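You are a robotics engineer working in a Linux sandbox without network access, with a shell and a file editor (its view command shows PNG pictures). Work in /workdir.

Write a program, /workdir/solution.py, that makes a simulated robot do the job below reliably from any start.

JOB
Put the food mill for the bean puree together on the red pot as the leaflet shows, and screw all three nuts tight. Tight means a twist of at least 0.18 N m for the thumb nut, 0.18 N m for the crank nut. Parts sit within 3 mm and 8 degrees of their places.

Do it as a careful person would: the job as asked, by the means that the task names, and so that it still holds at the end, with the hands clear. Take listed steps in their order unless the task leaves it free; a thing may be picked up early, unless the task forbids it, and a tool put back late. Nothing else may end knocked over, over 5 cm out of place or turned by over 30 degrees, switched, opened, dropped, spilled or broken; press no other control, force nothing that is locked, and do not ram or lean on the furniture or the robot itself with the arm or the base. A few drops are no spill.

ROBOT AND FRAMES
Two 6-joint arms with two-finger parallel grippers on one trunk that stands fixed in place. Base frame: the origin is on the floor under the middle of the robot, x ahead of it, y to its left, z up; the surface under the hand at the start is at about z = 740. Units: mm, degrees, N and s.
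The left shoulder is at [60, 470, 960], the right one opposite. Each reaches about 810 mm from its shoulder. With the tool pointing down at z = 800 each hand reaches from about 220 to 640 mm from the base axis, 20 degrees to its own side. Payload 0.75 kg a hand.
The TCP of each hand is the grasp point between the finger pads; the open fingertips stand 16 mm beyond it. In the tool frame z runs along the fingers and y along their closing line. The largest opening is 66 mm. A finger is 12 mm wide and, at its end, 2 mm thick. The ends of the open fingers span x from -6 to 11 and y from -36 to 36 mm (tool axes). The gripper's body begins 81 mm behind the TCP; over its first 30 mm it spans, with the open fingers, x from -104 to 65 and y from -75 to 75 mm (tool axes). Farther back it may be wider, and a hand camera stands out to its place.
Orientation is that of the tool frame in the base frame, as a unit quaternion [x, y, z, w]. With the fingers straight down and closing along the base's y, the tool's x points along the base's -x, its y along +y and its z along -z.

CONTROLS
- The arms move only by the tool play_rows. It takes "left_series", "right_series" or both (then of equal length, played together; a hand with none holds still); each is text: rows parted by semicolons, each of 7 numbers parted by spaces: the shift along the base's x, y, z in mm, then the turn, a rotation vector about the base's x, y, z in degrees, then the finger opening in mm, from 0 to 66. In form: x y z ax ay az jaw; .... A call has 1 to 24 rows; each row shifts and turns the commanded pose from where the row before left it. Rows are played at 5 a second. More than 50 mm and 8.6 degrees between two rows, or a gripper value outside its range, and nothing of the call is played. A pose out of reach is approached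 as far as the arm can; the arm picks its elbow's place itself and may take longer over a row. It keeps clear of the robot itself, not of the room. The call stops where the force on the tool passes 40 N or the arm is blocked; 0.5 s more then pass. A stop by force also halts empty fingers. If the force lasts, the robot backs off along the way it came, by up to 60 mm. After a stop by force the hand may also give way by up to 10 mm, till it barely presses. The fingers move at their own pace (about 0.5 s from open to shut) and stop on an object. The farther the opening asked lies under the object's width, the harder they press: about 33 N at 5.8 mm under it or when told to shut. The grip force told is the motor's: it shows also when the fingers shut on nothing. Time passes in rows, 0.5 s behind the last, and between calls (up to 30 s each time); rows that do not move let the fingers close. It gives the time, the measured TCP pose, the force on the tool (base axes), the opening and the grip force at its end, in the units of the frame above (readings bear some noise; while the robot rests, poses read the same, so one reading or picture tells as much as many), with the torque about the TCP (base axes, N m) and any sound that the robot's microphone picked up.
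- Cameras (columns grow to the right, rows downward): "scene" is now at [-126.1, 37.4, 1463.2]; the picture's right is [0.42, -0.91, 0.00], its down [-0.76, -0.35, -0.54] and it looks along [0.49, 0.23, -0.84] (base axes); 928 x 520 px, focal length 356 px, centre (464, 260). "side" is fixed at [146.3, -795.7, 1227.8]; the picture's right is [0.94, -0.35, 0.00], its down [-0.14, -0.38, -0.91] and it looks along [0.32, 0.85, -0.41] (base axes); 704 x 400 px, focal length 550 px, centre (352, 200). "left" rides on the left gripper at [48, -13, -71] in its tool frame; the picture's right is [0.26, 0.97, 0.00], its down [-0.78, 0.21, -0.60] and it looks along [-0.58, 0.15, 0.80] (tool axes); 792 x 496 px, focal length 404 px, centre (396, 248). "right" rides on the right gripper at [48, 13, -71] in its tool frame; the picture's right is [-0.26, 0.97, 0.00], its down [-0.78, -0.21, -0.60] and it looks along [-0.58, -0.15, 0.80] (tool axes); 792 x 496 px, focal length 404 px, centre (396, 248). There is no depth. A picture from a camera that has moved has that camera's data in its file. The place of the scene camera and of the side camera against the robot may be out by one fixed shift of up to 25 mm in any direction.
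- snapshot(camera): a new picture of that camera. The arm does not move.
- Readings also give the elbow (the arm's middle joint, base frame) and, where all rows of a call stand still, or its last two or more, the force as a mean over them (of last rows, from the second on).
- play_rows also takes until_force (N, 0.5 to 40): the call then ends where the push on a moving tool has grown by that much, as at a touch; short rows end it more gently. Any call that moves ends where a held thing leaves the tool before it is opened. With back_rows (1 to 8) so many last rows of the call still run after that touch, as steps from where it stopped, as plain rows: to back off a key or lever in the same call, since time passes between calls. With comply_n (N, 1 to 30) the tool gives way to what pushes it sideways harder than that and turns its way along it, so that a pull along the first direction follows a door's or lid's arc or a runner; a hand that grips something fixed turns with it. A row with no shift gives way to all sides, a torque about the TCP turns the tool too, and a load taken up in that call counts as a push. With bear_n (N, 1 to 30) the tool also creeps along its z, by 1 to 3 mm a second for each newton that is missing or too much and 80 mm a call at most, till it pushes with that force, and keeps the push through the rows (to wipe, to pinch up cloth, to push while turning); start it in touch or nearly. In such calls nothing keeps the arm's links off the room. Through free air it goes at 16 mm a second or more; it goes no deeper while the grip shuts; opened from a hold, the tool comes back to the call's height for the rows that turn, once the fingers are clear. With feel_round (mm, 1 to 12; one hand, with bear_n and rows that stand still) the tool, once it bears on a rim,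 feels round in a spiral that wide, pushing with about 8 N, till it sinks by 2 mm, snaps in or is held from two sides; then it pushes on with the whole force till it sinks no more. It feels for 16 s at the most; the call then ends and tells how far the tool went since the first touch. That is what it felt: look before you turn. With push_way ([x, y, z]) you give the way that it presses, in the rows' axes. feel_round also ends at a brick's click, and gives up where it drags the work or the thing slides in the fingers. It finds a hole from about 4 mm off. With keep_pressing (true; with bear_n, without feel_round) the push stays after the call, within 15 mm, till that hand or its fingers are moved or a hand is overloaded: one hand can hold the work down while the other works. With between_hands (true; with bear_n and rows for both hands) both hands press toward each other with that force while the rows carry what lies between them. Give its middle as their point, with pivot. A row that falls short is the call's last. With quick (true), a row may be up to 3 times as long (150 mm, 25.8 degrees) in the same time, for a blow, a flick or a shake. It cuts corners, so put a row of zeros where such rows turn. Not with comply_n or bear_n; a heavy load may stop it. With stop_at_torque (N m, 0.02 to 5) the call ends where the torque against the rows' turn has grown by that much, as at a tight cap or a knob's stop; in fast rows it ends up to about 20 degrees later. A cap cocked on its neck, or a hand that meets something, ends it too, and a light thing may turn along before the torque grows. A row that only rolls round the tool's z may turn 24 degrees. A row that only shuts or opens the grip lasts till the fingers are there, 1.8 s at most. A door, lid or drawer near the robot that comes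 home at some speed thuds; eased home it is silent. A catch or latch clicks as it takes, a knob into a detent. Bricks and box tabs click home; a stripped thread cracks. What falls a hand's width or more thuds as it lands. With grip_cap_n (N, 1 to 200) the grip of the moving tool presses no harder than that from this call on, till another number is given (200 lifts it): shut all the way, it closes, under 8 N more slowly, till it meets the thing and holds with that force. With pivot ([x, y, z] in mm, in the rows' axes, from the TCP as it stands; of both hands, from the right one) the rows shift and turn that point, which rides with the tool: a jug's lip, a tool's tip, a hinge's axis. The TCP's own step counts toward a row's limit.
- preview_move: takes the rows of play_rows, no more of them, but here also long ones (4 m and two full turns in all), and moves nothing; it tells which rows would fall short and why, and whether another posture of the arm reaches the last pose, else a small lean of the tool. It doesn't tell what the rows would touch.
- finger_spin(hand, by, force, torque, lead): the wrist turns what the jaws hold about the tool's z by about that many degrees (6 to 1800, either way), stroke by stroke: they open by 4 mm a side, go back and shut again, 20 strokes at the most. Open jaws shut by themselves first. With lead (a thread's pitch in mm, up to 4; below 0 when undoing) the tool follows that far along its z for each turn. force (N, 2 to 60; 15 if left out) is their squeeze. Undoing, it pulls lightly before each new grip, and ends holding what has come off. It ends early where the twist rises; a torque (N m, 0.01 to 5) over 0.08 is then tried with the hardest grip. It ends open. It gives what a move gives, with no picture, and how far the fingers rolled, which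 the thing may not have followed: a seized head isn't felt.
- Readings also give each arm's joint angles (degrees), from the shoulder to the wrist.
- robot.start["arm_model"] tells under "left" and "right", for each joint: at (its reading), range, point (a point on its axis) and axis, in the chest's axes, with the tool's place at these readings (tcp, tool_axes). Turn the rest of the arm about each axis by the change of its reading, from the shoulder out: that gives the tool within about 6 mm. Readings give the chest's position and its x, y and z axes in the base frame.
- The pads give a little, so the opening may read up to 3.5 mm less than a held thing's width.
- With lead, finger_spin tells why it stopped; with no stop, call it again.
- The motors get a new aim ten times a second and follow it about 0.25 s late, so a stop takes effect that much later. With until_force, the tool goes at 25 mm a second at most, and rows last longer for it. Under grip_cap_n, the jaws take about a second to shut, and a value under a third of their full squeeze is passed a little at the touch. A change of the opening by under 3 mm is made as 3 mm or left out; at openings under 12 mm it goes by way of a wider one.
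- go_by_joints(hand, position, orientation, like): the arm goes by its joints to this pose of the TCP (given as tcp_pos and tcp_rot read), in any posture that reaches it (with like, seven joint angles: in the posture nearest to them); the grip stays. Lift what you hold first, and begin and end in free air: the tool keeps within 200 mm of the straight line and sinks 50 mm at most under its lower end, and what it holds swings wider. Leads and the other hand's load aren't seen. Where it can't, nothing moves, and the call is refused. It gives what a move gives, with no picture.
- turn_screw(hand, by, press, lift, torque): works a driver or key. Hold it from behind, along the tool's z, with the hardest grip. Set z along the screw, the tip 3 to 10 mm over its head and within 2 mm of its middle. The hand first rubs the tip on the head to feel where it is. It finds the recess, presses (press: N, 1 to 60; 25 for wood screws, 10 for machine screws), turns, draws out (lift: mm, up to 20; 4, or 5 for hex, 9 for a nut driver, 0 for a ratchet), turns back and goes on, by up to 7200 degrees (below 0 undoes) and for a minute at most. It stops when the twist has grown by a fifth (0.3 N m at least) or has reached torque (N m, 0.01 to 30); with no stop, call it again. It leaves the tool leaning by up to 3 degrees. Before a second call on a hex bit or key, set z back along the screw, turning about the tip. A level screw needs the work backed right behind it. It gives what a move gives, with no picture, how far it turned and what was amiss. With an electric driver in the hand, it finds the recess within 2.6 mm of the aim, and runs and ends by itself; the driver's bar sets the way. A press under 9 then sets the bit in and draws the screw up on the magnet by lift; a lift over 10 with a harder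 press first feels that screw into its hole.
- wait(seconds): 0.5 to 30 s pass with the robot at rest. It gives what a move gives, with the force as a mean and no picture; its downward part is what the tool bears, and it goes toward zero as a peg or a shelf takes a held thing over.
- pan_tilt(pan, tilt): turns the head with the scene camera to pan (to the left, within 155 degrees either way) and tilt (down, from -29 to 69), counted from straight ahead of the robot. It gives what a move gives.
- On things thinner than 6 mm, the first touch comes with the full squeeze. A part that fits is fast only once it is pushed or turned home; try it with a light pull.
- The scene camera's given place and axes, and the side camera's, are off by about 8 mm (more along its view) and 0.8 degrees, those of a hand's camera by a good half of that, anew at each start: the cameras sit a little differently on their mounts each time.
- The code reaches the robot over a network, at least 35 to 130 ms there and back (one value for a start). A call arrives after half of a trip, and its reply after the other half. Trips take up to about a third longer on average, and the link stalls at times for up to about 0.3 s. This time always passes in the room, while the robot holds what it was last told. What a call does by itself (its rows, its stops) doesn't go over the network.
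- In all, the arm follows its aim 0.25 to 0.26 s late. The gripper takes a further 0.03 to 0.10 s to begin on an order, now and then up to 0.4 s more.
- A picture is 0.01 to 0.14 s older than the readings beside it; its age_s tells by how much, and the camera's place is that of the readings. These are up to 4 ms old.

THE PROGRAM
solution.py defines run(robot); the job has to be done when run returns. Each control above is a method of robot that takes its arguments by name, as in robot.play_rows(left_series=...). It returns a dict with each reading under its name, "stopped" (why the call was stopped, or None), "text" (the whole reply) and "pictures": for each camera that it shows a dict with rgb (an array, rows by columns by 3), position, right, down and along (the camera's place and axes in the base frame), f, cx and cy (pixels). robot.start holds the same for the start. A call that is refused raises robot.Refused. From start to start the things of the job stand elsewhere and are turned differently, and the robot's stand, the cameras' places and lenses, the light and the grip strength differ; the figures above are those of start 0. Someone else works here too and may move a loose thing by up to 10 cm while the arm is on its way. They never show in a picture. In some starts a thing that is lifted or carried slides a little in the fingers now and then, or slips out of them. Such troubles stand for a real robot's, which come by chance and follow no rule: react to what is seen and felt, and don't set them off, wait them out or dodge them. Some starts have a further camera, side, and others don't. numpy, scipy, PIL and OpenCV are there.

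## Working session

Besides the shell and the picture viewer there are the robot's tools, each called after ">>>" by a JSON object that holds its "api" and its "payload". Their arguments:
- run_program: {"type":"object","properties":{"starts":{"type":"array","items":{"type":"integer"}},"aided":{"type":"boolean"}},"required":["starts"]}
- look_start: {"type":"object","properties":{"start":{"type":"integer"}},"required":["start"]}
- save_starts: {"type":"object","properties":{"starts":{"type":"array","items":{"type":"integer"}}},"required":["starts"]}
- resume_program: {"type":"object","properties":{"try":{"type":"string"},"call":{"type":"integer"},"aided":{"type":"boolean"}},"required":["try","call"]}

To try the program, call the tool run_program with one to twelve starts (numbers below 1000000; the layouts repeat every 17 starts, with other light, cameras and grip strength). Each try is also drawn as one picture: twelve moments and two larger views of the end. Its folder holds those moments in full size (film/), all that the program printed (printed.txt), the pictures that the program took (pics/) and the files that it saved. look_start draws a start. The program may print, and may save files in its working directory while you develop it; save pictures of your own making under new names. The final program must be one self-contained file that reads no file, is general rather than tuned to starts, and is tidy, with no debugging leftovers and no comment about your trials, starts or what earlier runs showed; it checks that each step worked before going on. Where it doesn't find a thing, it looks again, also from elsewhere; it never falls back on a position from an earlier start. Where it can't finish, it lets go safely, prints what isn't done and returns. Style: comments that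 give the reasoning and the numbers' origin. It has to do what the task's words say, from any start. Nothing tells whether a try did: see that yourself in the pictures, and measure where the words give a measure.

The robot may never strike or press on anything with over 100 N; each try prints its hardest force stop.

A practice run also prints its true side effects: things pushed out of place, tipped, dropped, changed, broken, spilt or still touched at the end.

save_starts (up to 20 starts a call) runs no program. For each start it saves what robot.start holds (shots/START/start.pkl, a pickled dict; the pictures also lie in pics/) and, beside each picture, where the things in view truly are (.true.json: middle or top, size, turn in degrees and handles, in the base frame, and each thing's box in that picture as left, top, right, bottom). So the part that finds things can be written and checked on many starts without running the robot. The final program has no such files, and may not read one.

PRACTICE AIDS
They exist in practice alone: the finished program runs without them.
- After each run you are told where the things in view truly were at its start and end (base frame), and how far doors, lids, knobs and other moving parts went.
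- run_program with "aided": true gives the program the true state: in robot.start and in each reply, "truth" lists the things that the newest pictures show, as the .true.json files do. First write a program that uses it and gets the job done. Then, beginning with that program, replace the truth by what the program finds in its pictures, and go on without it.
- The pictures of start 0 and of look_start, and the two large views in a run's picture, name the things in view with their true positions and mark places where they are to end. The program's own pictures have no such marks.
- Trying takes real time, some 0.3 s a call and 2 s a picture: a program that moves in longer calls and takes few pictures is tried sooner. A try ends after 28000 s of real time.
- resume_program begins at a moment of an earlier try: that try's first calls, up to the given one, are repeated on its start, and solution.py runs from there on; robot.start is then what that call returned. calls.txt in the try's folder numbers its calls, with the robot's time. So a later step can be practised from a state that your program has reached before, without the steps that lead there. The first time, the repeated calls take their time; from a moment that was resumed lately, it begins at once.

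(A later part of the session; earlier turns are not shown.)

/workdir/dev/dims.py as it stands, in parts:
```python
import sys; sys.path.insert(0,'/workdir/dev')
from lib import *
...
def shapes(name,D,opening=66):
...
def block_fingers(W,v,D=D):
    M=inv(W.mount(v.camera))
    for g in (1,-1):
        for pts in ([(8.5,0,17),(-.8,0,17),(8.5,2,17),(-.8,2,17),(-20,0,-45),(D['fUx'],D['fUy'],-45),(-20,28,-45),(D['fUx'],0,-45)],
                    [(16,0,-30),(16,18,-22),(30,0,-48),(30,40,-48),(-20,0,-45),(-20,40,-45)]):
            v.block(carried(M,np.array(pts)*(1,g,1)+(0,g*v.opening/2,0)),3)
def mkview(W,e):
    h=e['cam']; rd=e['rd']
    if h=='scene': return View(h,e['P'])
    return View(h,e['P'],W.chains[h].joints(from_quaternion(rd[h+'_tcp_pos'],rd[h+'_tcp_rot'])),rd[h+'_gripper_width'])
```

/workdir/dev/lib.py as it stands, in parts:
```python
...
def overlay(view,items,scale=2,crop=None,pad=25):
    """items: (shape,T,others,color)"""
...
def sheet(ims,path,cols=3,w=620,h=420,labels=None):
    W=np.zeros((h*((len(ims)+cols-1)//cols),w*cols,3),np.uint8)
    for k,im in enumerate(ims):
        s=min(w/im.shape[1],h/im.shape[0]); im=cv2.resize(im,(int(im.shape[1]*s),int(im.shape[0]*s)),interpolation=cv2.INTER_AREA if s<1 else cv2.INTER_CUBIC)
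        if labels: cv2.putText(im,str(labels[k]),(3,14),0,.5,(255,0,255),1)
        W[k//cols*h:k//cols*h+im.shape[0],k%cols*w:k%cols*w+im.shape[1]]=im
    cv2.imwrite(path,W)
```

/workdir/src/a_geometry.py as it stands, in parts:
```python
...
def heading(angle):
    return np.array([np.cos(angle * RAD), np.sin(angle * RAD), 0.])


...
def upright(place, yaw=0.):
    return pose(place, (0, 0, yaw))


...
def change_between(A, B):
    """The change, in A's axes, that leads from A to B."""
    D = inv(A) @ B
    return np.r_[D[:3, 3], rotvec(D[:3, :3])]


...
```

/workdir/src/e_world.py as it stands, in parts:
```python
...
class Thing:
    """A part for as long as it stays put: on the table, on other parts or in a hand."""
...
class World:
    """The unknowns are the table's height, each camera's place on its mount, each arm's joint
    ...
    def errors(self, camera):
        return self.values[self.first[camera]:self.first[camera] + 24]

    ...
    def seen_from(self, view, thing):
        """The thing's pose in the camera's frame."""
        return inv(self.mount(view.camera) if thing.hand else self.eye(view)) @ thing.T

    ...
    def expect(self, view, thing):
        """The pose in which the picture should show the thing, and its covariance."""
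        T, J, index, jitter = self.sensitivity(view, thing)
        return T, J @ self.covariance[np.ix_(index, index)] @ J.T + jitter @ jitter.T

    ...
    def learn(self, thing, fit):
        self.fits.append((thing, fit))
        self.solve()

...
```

View /workdir/pics/m1.png

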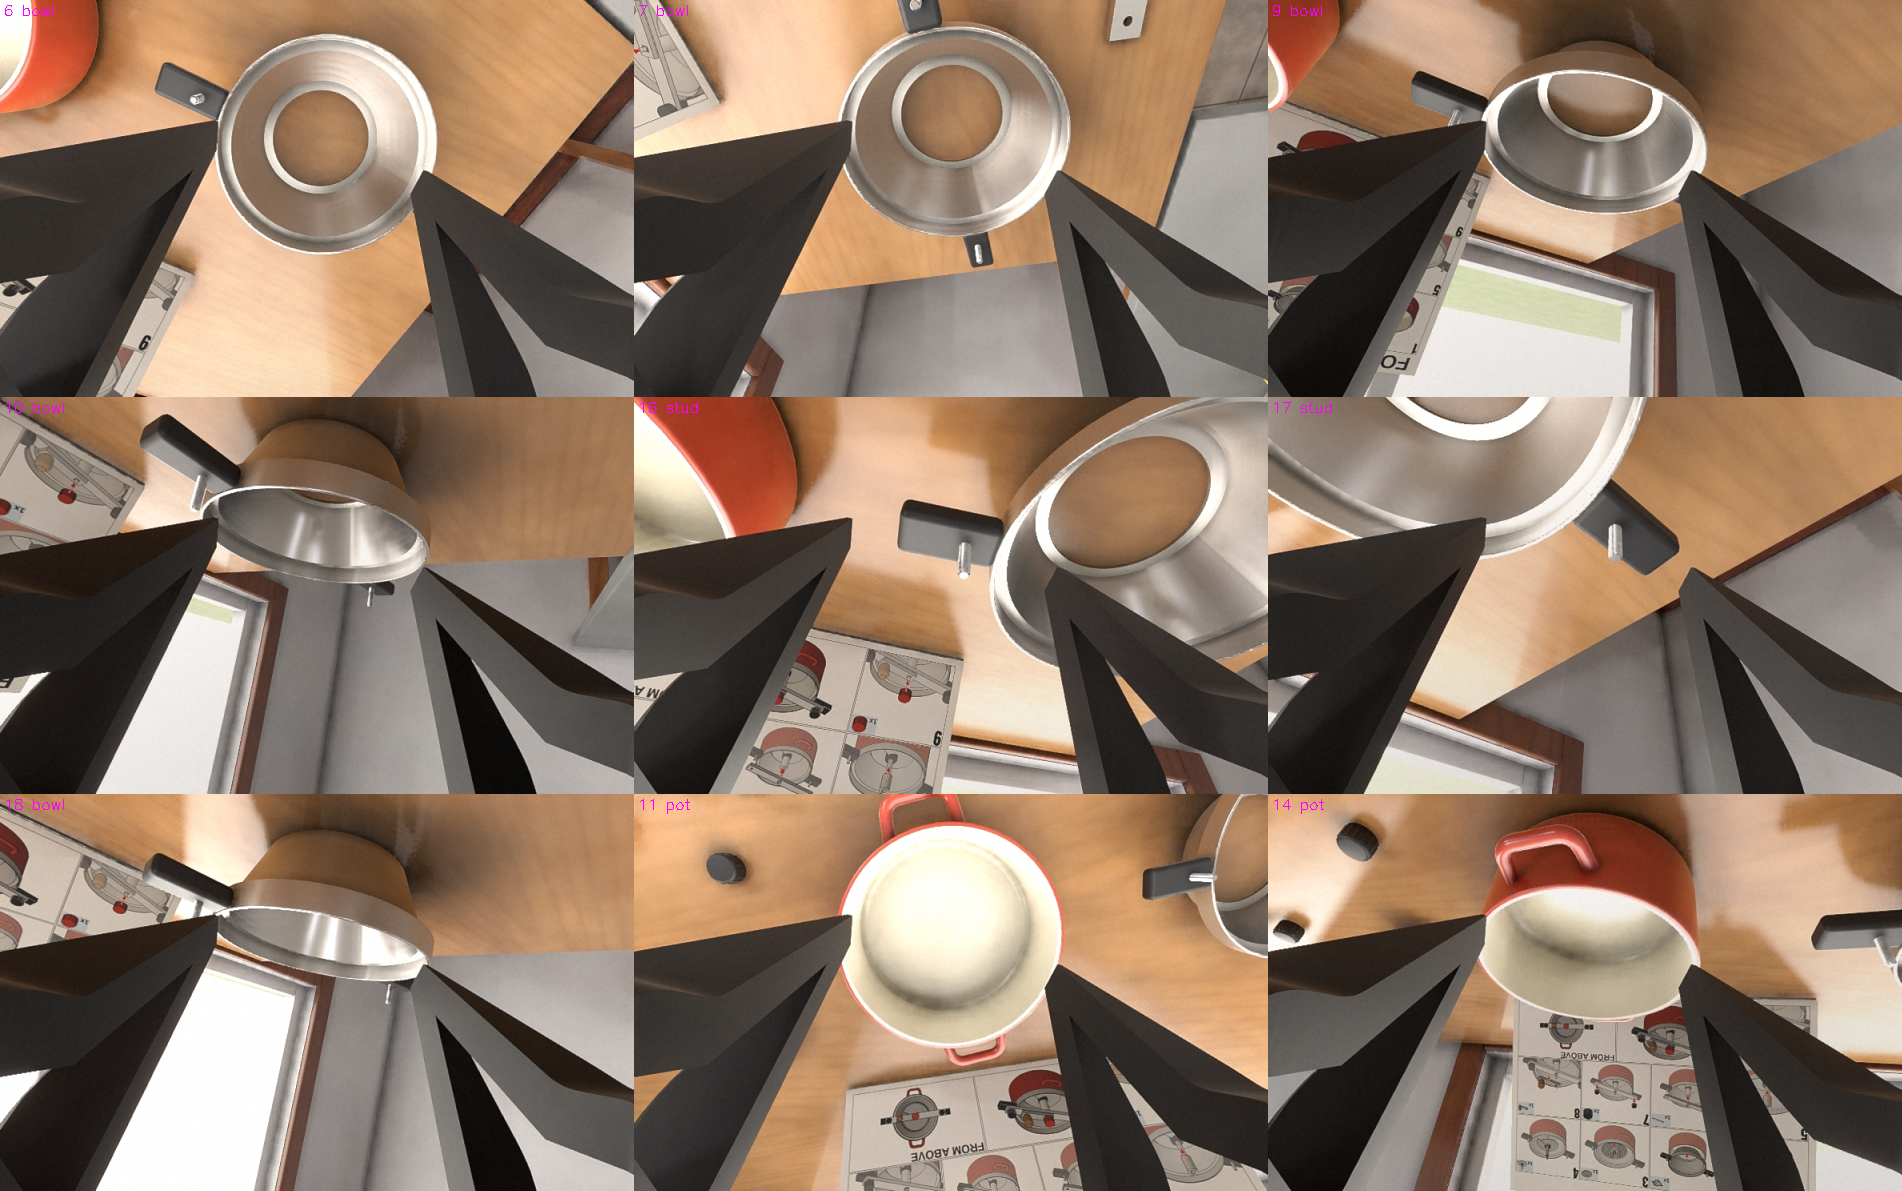

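View /workdir/pics/m2.png

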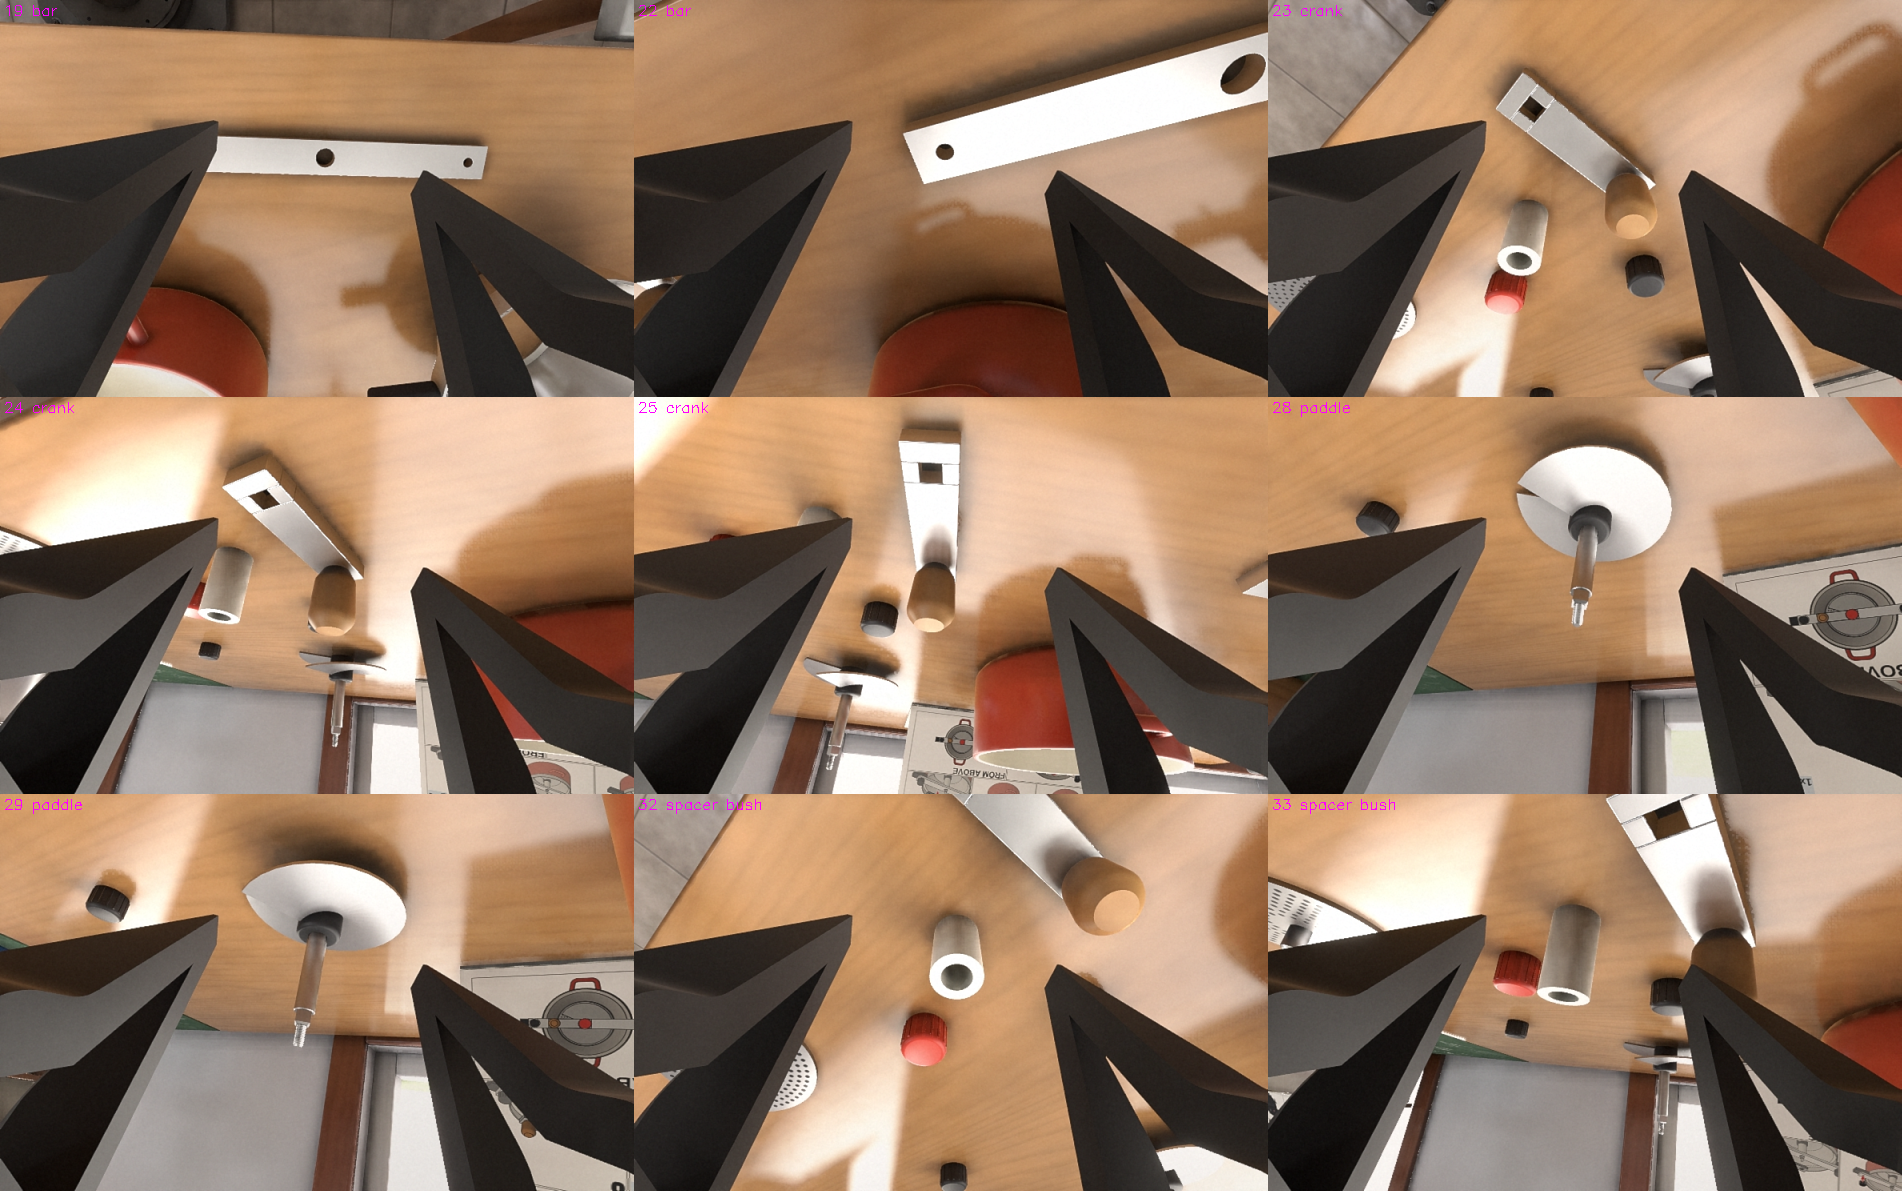

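View /workdir/pics/m3.png

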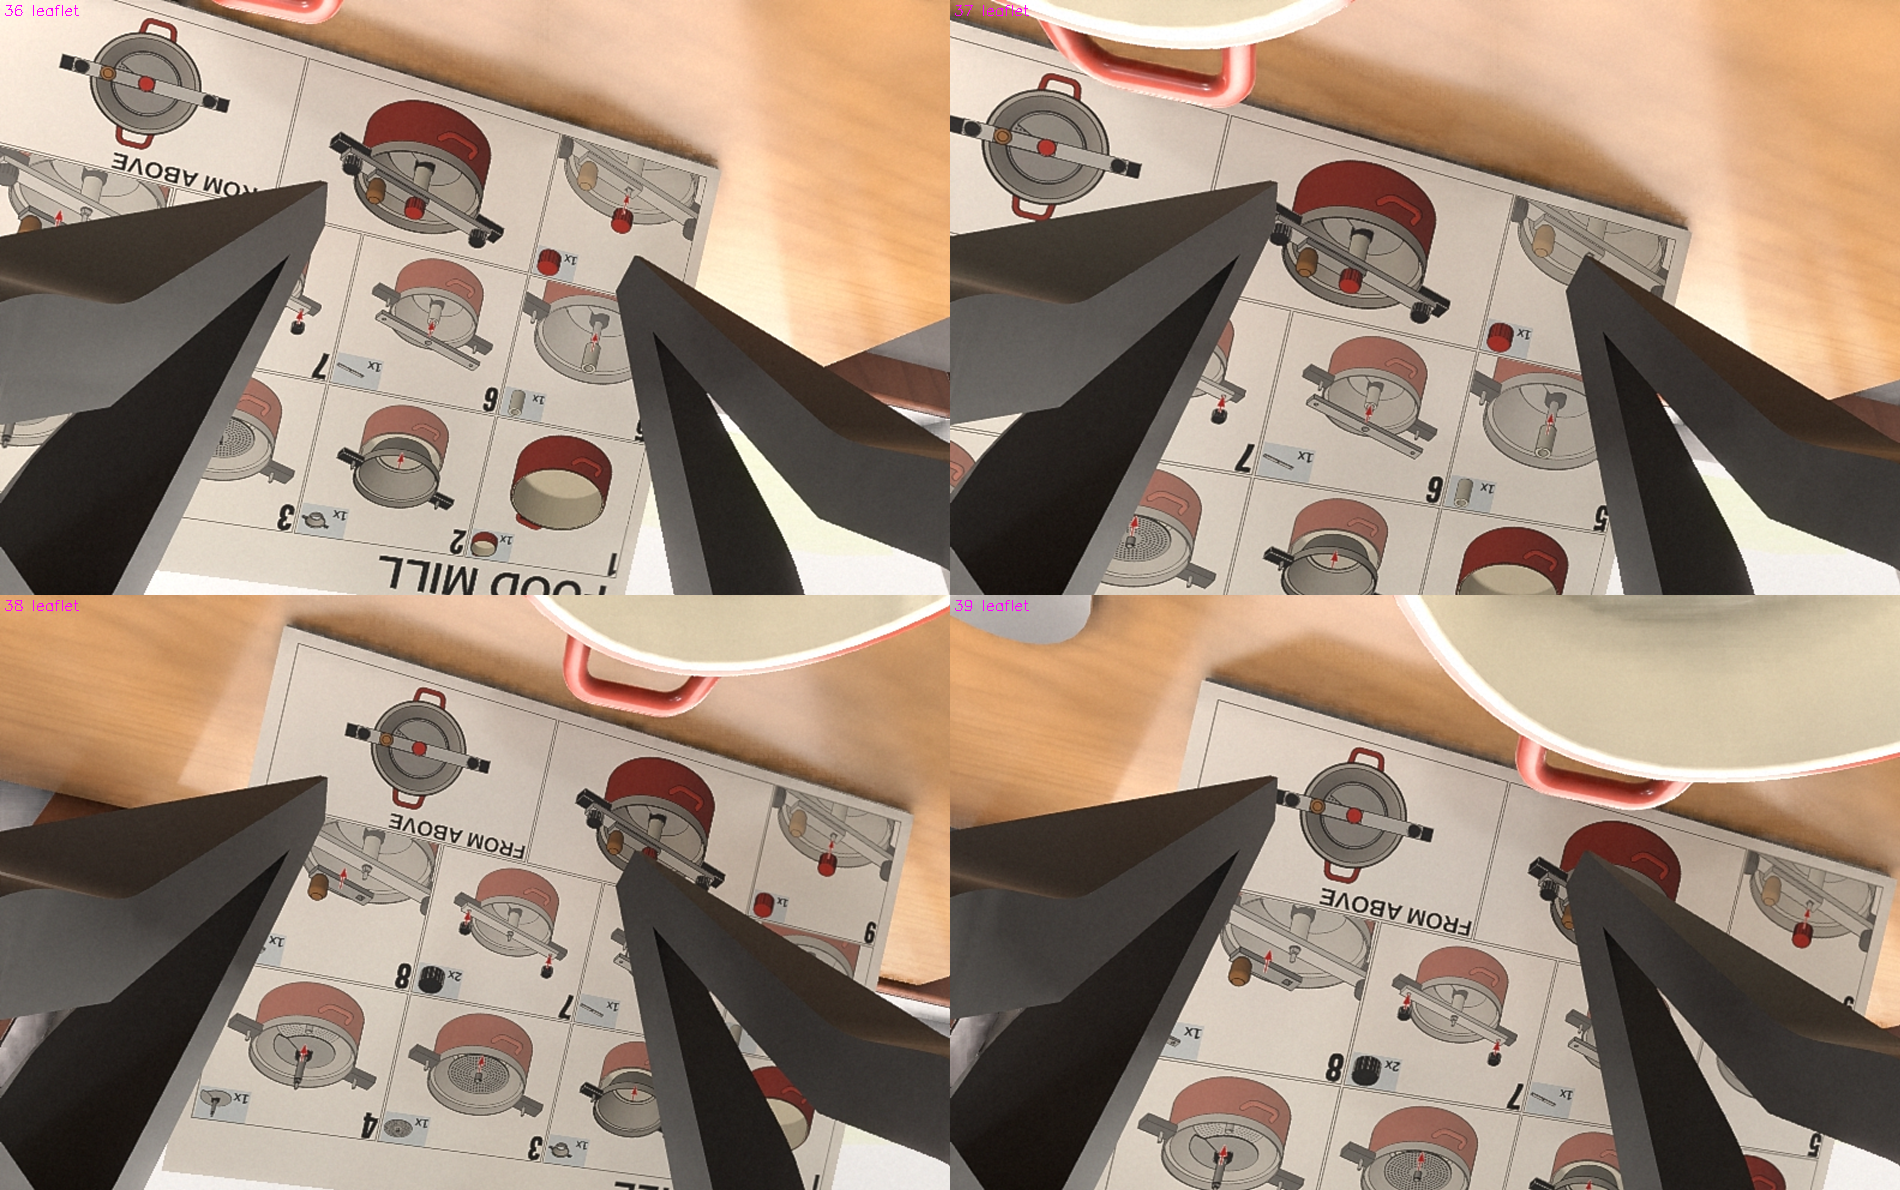

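```bash
cd /workdir; cat > dev/fit0.py <<'E'
import sys; sys.path.insert(0,'/workdir/dev')
from dims import *
L=pickle.load(open('runs/007_start14/log.pkl','rb')); S=pickle.load(open('shots/14/start.pkl','rb'))
def build(D):
    W=World(S); V={}
    def view(i):
        if i not in V: V[i]=mkview(W,L[i]); block_fingers(W,V[i],D)
        return V[i]
    obs=[]
    for h,idx in (('left',(0,1,2)),('right',(40,41,42))):
        th=W.add(Thing('finger',np.eye(4),[.01]*6,hand=h))
        for i in idx:
            v=mkview(W,L[i]); T,C=W.expect(v,th); f=Fit(v,shapes('finger',D,v.opening),T,C); W.learn(th,f); obs.append((i,th,v))
    sg=[.5,.5,1,.2,.2,1]
    mk=lambda n,x,y,yaw:W.add(Thing(n,upright((x,y,740),yaw),[.6,.6,1,.1,.1,1],on_table=True))
    c=heading(10)*-33
    T=dict(pot=mk('pot',517,263,-84),bowl=mk('bowl',480,583,94),bar=mk('bar',316,405,-91),crank=mk('crank',320+c[0],96+c[1],10),sieve=mk('sieve',310,-152,0),paddle=mk('paddle',588,33,-122),paddle2=mk('paddle',646,24,-124),bush=mk('bush',340,36,0),cnut=mk('cnut',379,-24,0),th1=mk('thumb',538,-137,0),th2=mk('thumb',429,67,0))
    seq=[('bar',(19,20,21,22)),('pot',(11,12,13,14,15)),('bush',(32,33,23,24,34)),('bowl',(6,7,8,9,10,16,17,18)),('crank',(23,24,25,26)),('cnut',(34,35,32,23)),('th2',(23,25,14,28,29)),('paddle',(28,29,30)),('paddle2',(31,)),('sieve',(27,)),('th1',(46,47,48)),('cnut',(51,52)),('paddle2',(49,50))]
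    for n,idx in seq:
        th=T[n]
        for i in idx:
            v=view(i); Tc,C=W.expect(v,th); f=Fit(v,shapes(th.part,D),Tc,C+np.diag([.5,.5,.5,.1,.1,.1])**2)
            if f.support>0.15: W.learn(th,f)
            obs.append((i,th,v)); print(n,i,'%.2f %.2f'%(f.support,f.shown),change_between(Tc,f.T))
    return W,obs
if __name__=='__main__':
    W,obs=build(D)
    print(W.table,W.errors('left'),W.errors('right'),sep='\n')
    for k,names in enumerate((('bowl','pot'),('crank','paddle','bar'),('bush','cnut','thumb'))):
        o=[x for x in obs if x[1].part in names][:15]
        sheet([overlay(v,[(shapes(th.part,D,v.opening),W.seen_from(v,th))],3,True,12) for i,th,v in o],f'pics/o{k}.png',4,480,340,[i for i,_,_ in o])
E
python dev/fit0.py
```

```text
bar 19 0.80 0.72 [ 6.49  0.17  0.47  0.05 -1.12 -2.46]
bar 20 0.82 0.79 [ 1.66  0.04 -0.85  0.43 -0.24  0.17]
bar 21 0.75 1.00 [-1.3   0.33  1.11  0.45  0.31 -0.  ]
bar 22 0.72 0.54 [ 0.16  1.76 -3.14 -0.68  0.41  0.11]
pot 11 0.80 0.86 [-2.95  5.58 -2.42  0.09  0.12  0.4 ]
pot 12 0.69 0.88 [-0.26  0.03  0.85  0.19  0.1  -0.06]
pot 13 0.72 0.93 [ 0.26  0.44 -0.66  0.12 -0.01 -0.01]
pot 14 0.64 0.81 [ 1.22  1.73  1.03 -0.09  0.08 -0.05]
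pot 15 0.52 0.79 [-0.06  0.08 -0.16 -0.   -0.19  0.05]
bush 32 0.91 1.00 [-1.7  -0.39 -0.19 -0.07 -0.02 -0.13]
bush 33 0.83 1.00 [-1.58 -0.1  -0.76  0.01  0.08 -0.08]
bush 23 0.80 1.00 [ 0.26  0.46 -0.21 -0.01 -0.04  0.02]
bush 24 0.84 1.00 [-1.04  0.05 -0.46  0.    0.02 -0.06]
bush 34 0.94 0.33 [ 0.53 -0.48 -0.09 -0.04  0.03 -0.01]
bowl 6 0.53 0.84 [ 1.19 -1.24  0.13 -0.01 -0.04  0.78]
bowl 7 0.57 0.87 [ 0.01  0.19  0.04  0.04 -0.01 -0.03]
bowl 8 0.47 0.95 [ 0.89  0.74 -0.23  0.   -0.01 -0.01]
bowl 9 0.53 0.77 [-0.07  0.61 -0.32 -0.07  0.    0.01]
bowl 10 0.53 0.96 [-0.68  1.39 -2.35  0.06  0.1   0.08]
bowl 16 0.46 0.55 [ 0.74  0.56 -0.02 -0.03 -0.03  0.01]
bowl 17 0.35 0.32 [ 0.88  0.19  0.01 -0.02 -0.01  0.05]
bowl 18 0.53 0.83 [-0.3   0.66 -1.55  0.04  0.05  0.01]
crank 23 0.76 1.00 [ 0.81  0.17 -0.57  0.   -0.   -0.44]
crank 24 0.70 1.00 [-0.69  0.13 -0.06 -0.01  0.02  0.1 ]
crank 25 0.71 1.00 [ 0.02  0.17 -0.35  0.01 -0.03  0.05]
crank 26 0.69 0.88 [ 0.1  -0.1  -0.14  0.06  0.    0.  ]
cnut 34 0.55 1.00 [-1.53 -1.03  0.04 -0.   -0.01 -0.05]
cnut 35 0.58 1.00 [ 0.27  0.18  0.91 -0.05 -0.01  0.  ]
cnut 32 0.59 1.00 [ 0.05 -0.11  0.53 -0.01 -0.01 -0.  ]
cnut 23 0.54 1.00 [-0.02  0.54 -0.38  0.02 -0.    0.01]
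th2 23 0.81 1.00 [-0.96 -0.19  0.   -0.01 -0.   -0.02]
th2 25 0.75 1.00 [-0.21  0.51 -0.13 -0.   -0.    0.01]
th2 14 0.82 1.00 [ 0.72  0.47  0.06 -0.01 -0.03  0.02]
th2 28 0.00 0.00 [0. 0. 0. 0. 0. 0.]
th2 29 0.00 0.00 [0. 0. 0. 0. 0. 0.]
paddle 28 0.56 1.00 [-0.55  0.84  0.35 -0.05  0.05  0.04]
paddle 29 0.51 1.00 [-0.03  0.28  0.45 -0.04  0.03  0.08]
paddle 30 0.48 1.00 [-0.49 -0.1   0.25 -0.02  0.04 -0.01]
paddle2 31 0.55 0.99 [ 1.54  0.55  0.31 -0.05  0.01 -0.01]
sieve 27 0.84 1.00 [ 0.14 -0.83 -0.85  0.03  0.    0.01]
th1 46 0.64 1.00 [-1.93  3.45  6.52  0.56  0.27 -0.03]
th1 47 0.59 1.00 [-0.69 -6.41 -0.14  0.41  0.35 -2.31]
th1 48 0.71 0.87 [ 1.53 -1.36 -1.34 -0.23 -0.06 -1.16]
cnut 51 0.51 1.00 [-0.17  2.74  1.58  0.28 -0.02 -0.09]
cnut 52 0.65 1.00 [ 1.37 -1.15 -1.31 -0.19 -0.14 -0.11]
paddle2 49 0.48 0.99 [-1.58 -1.26  0.44  0.12  0.04  0.68]
paddle2 50 0.44 0.96 [-0.26  0.04  0.55 -0.02  0.05 -0.06]
738.2698974834574
[ 1.19 -2.5  -2.65 -0.15 -0.65  0.43 -0.03 -0.16  0.29 -0.18  0.44  2.14  0.    0.05  0.18  0.    0.52  0.    2.1   0.35  0.4  -0.02 -0.11  0.  ]
[-3.32 -3.17  5.81  0.13 -0.51  0.34 -0.23  0.67 -0.67 -0.29  1.4  -4.5   0.    0.2   0.06  0.    0.25  0.    1.89  0.56 -0.3  -0.05 -0.19 -0.  ]
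```

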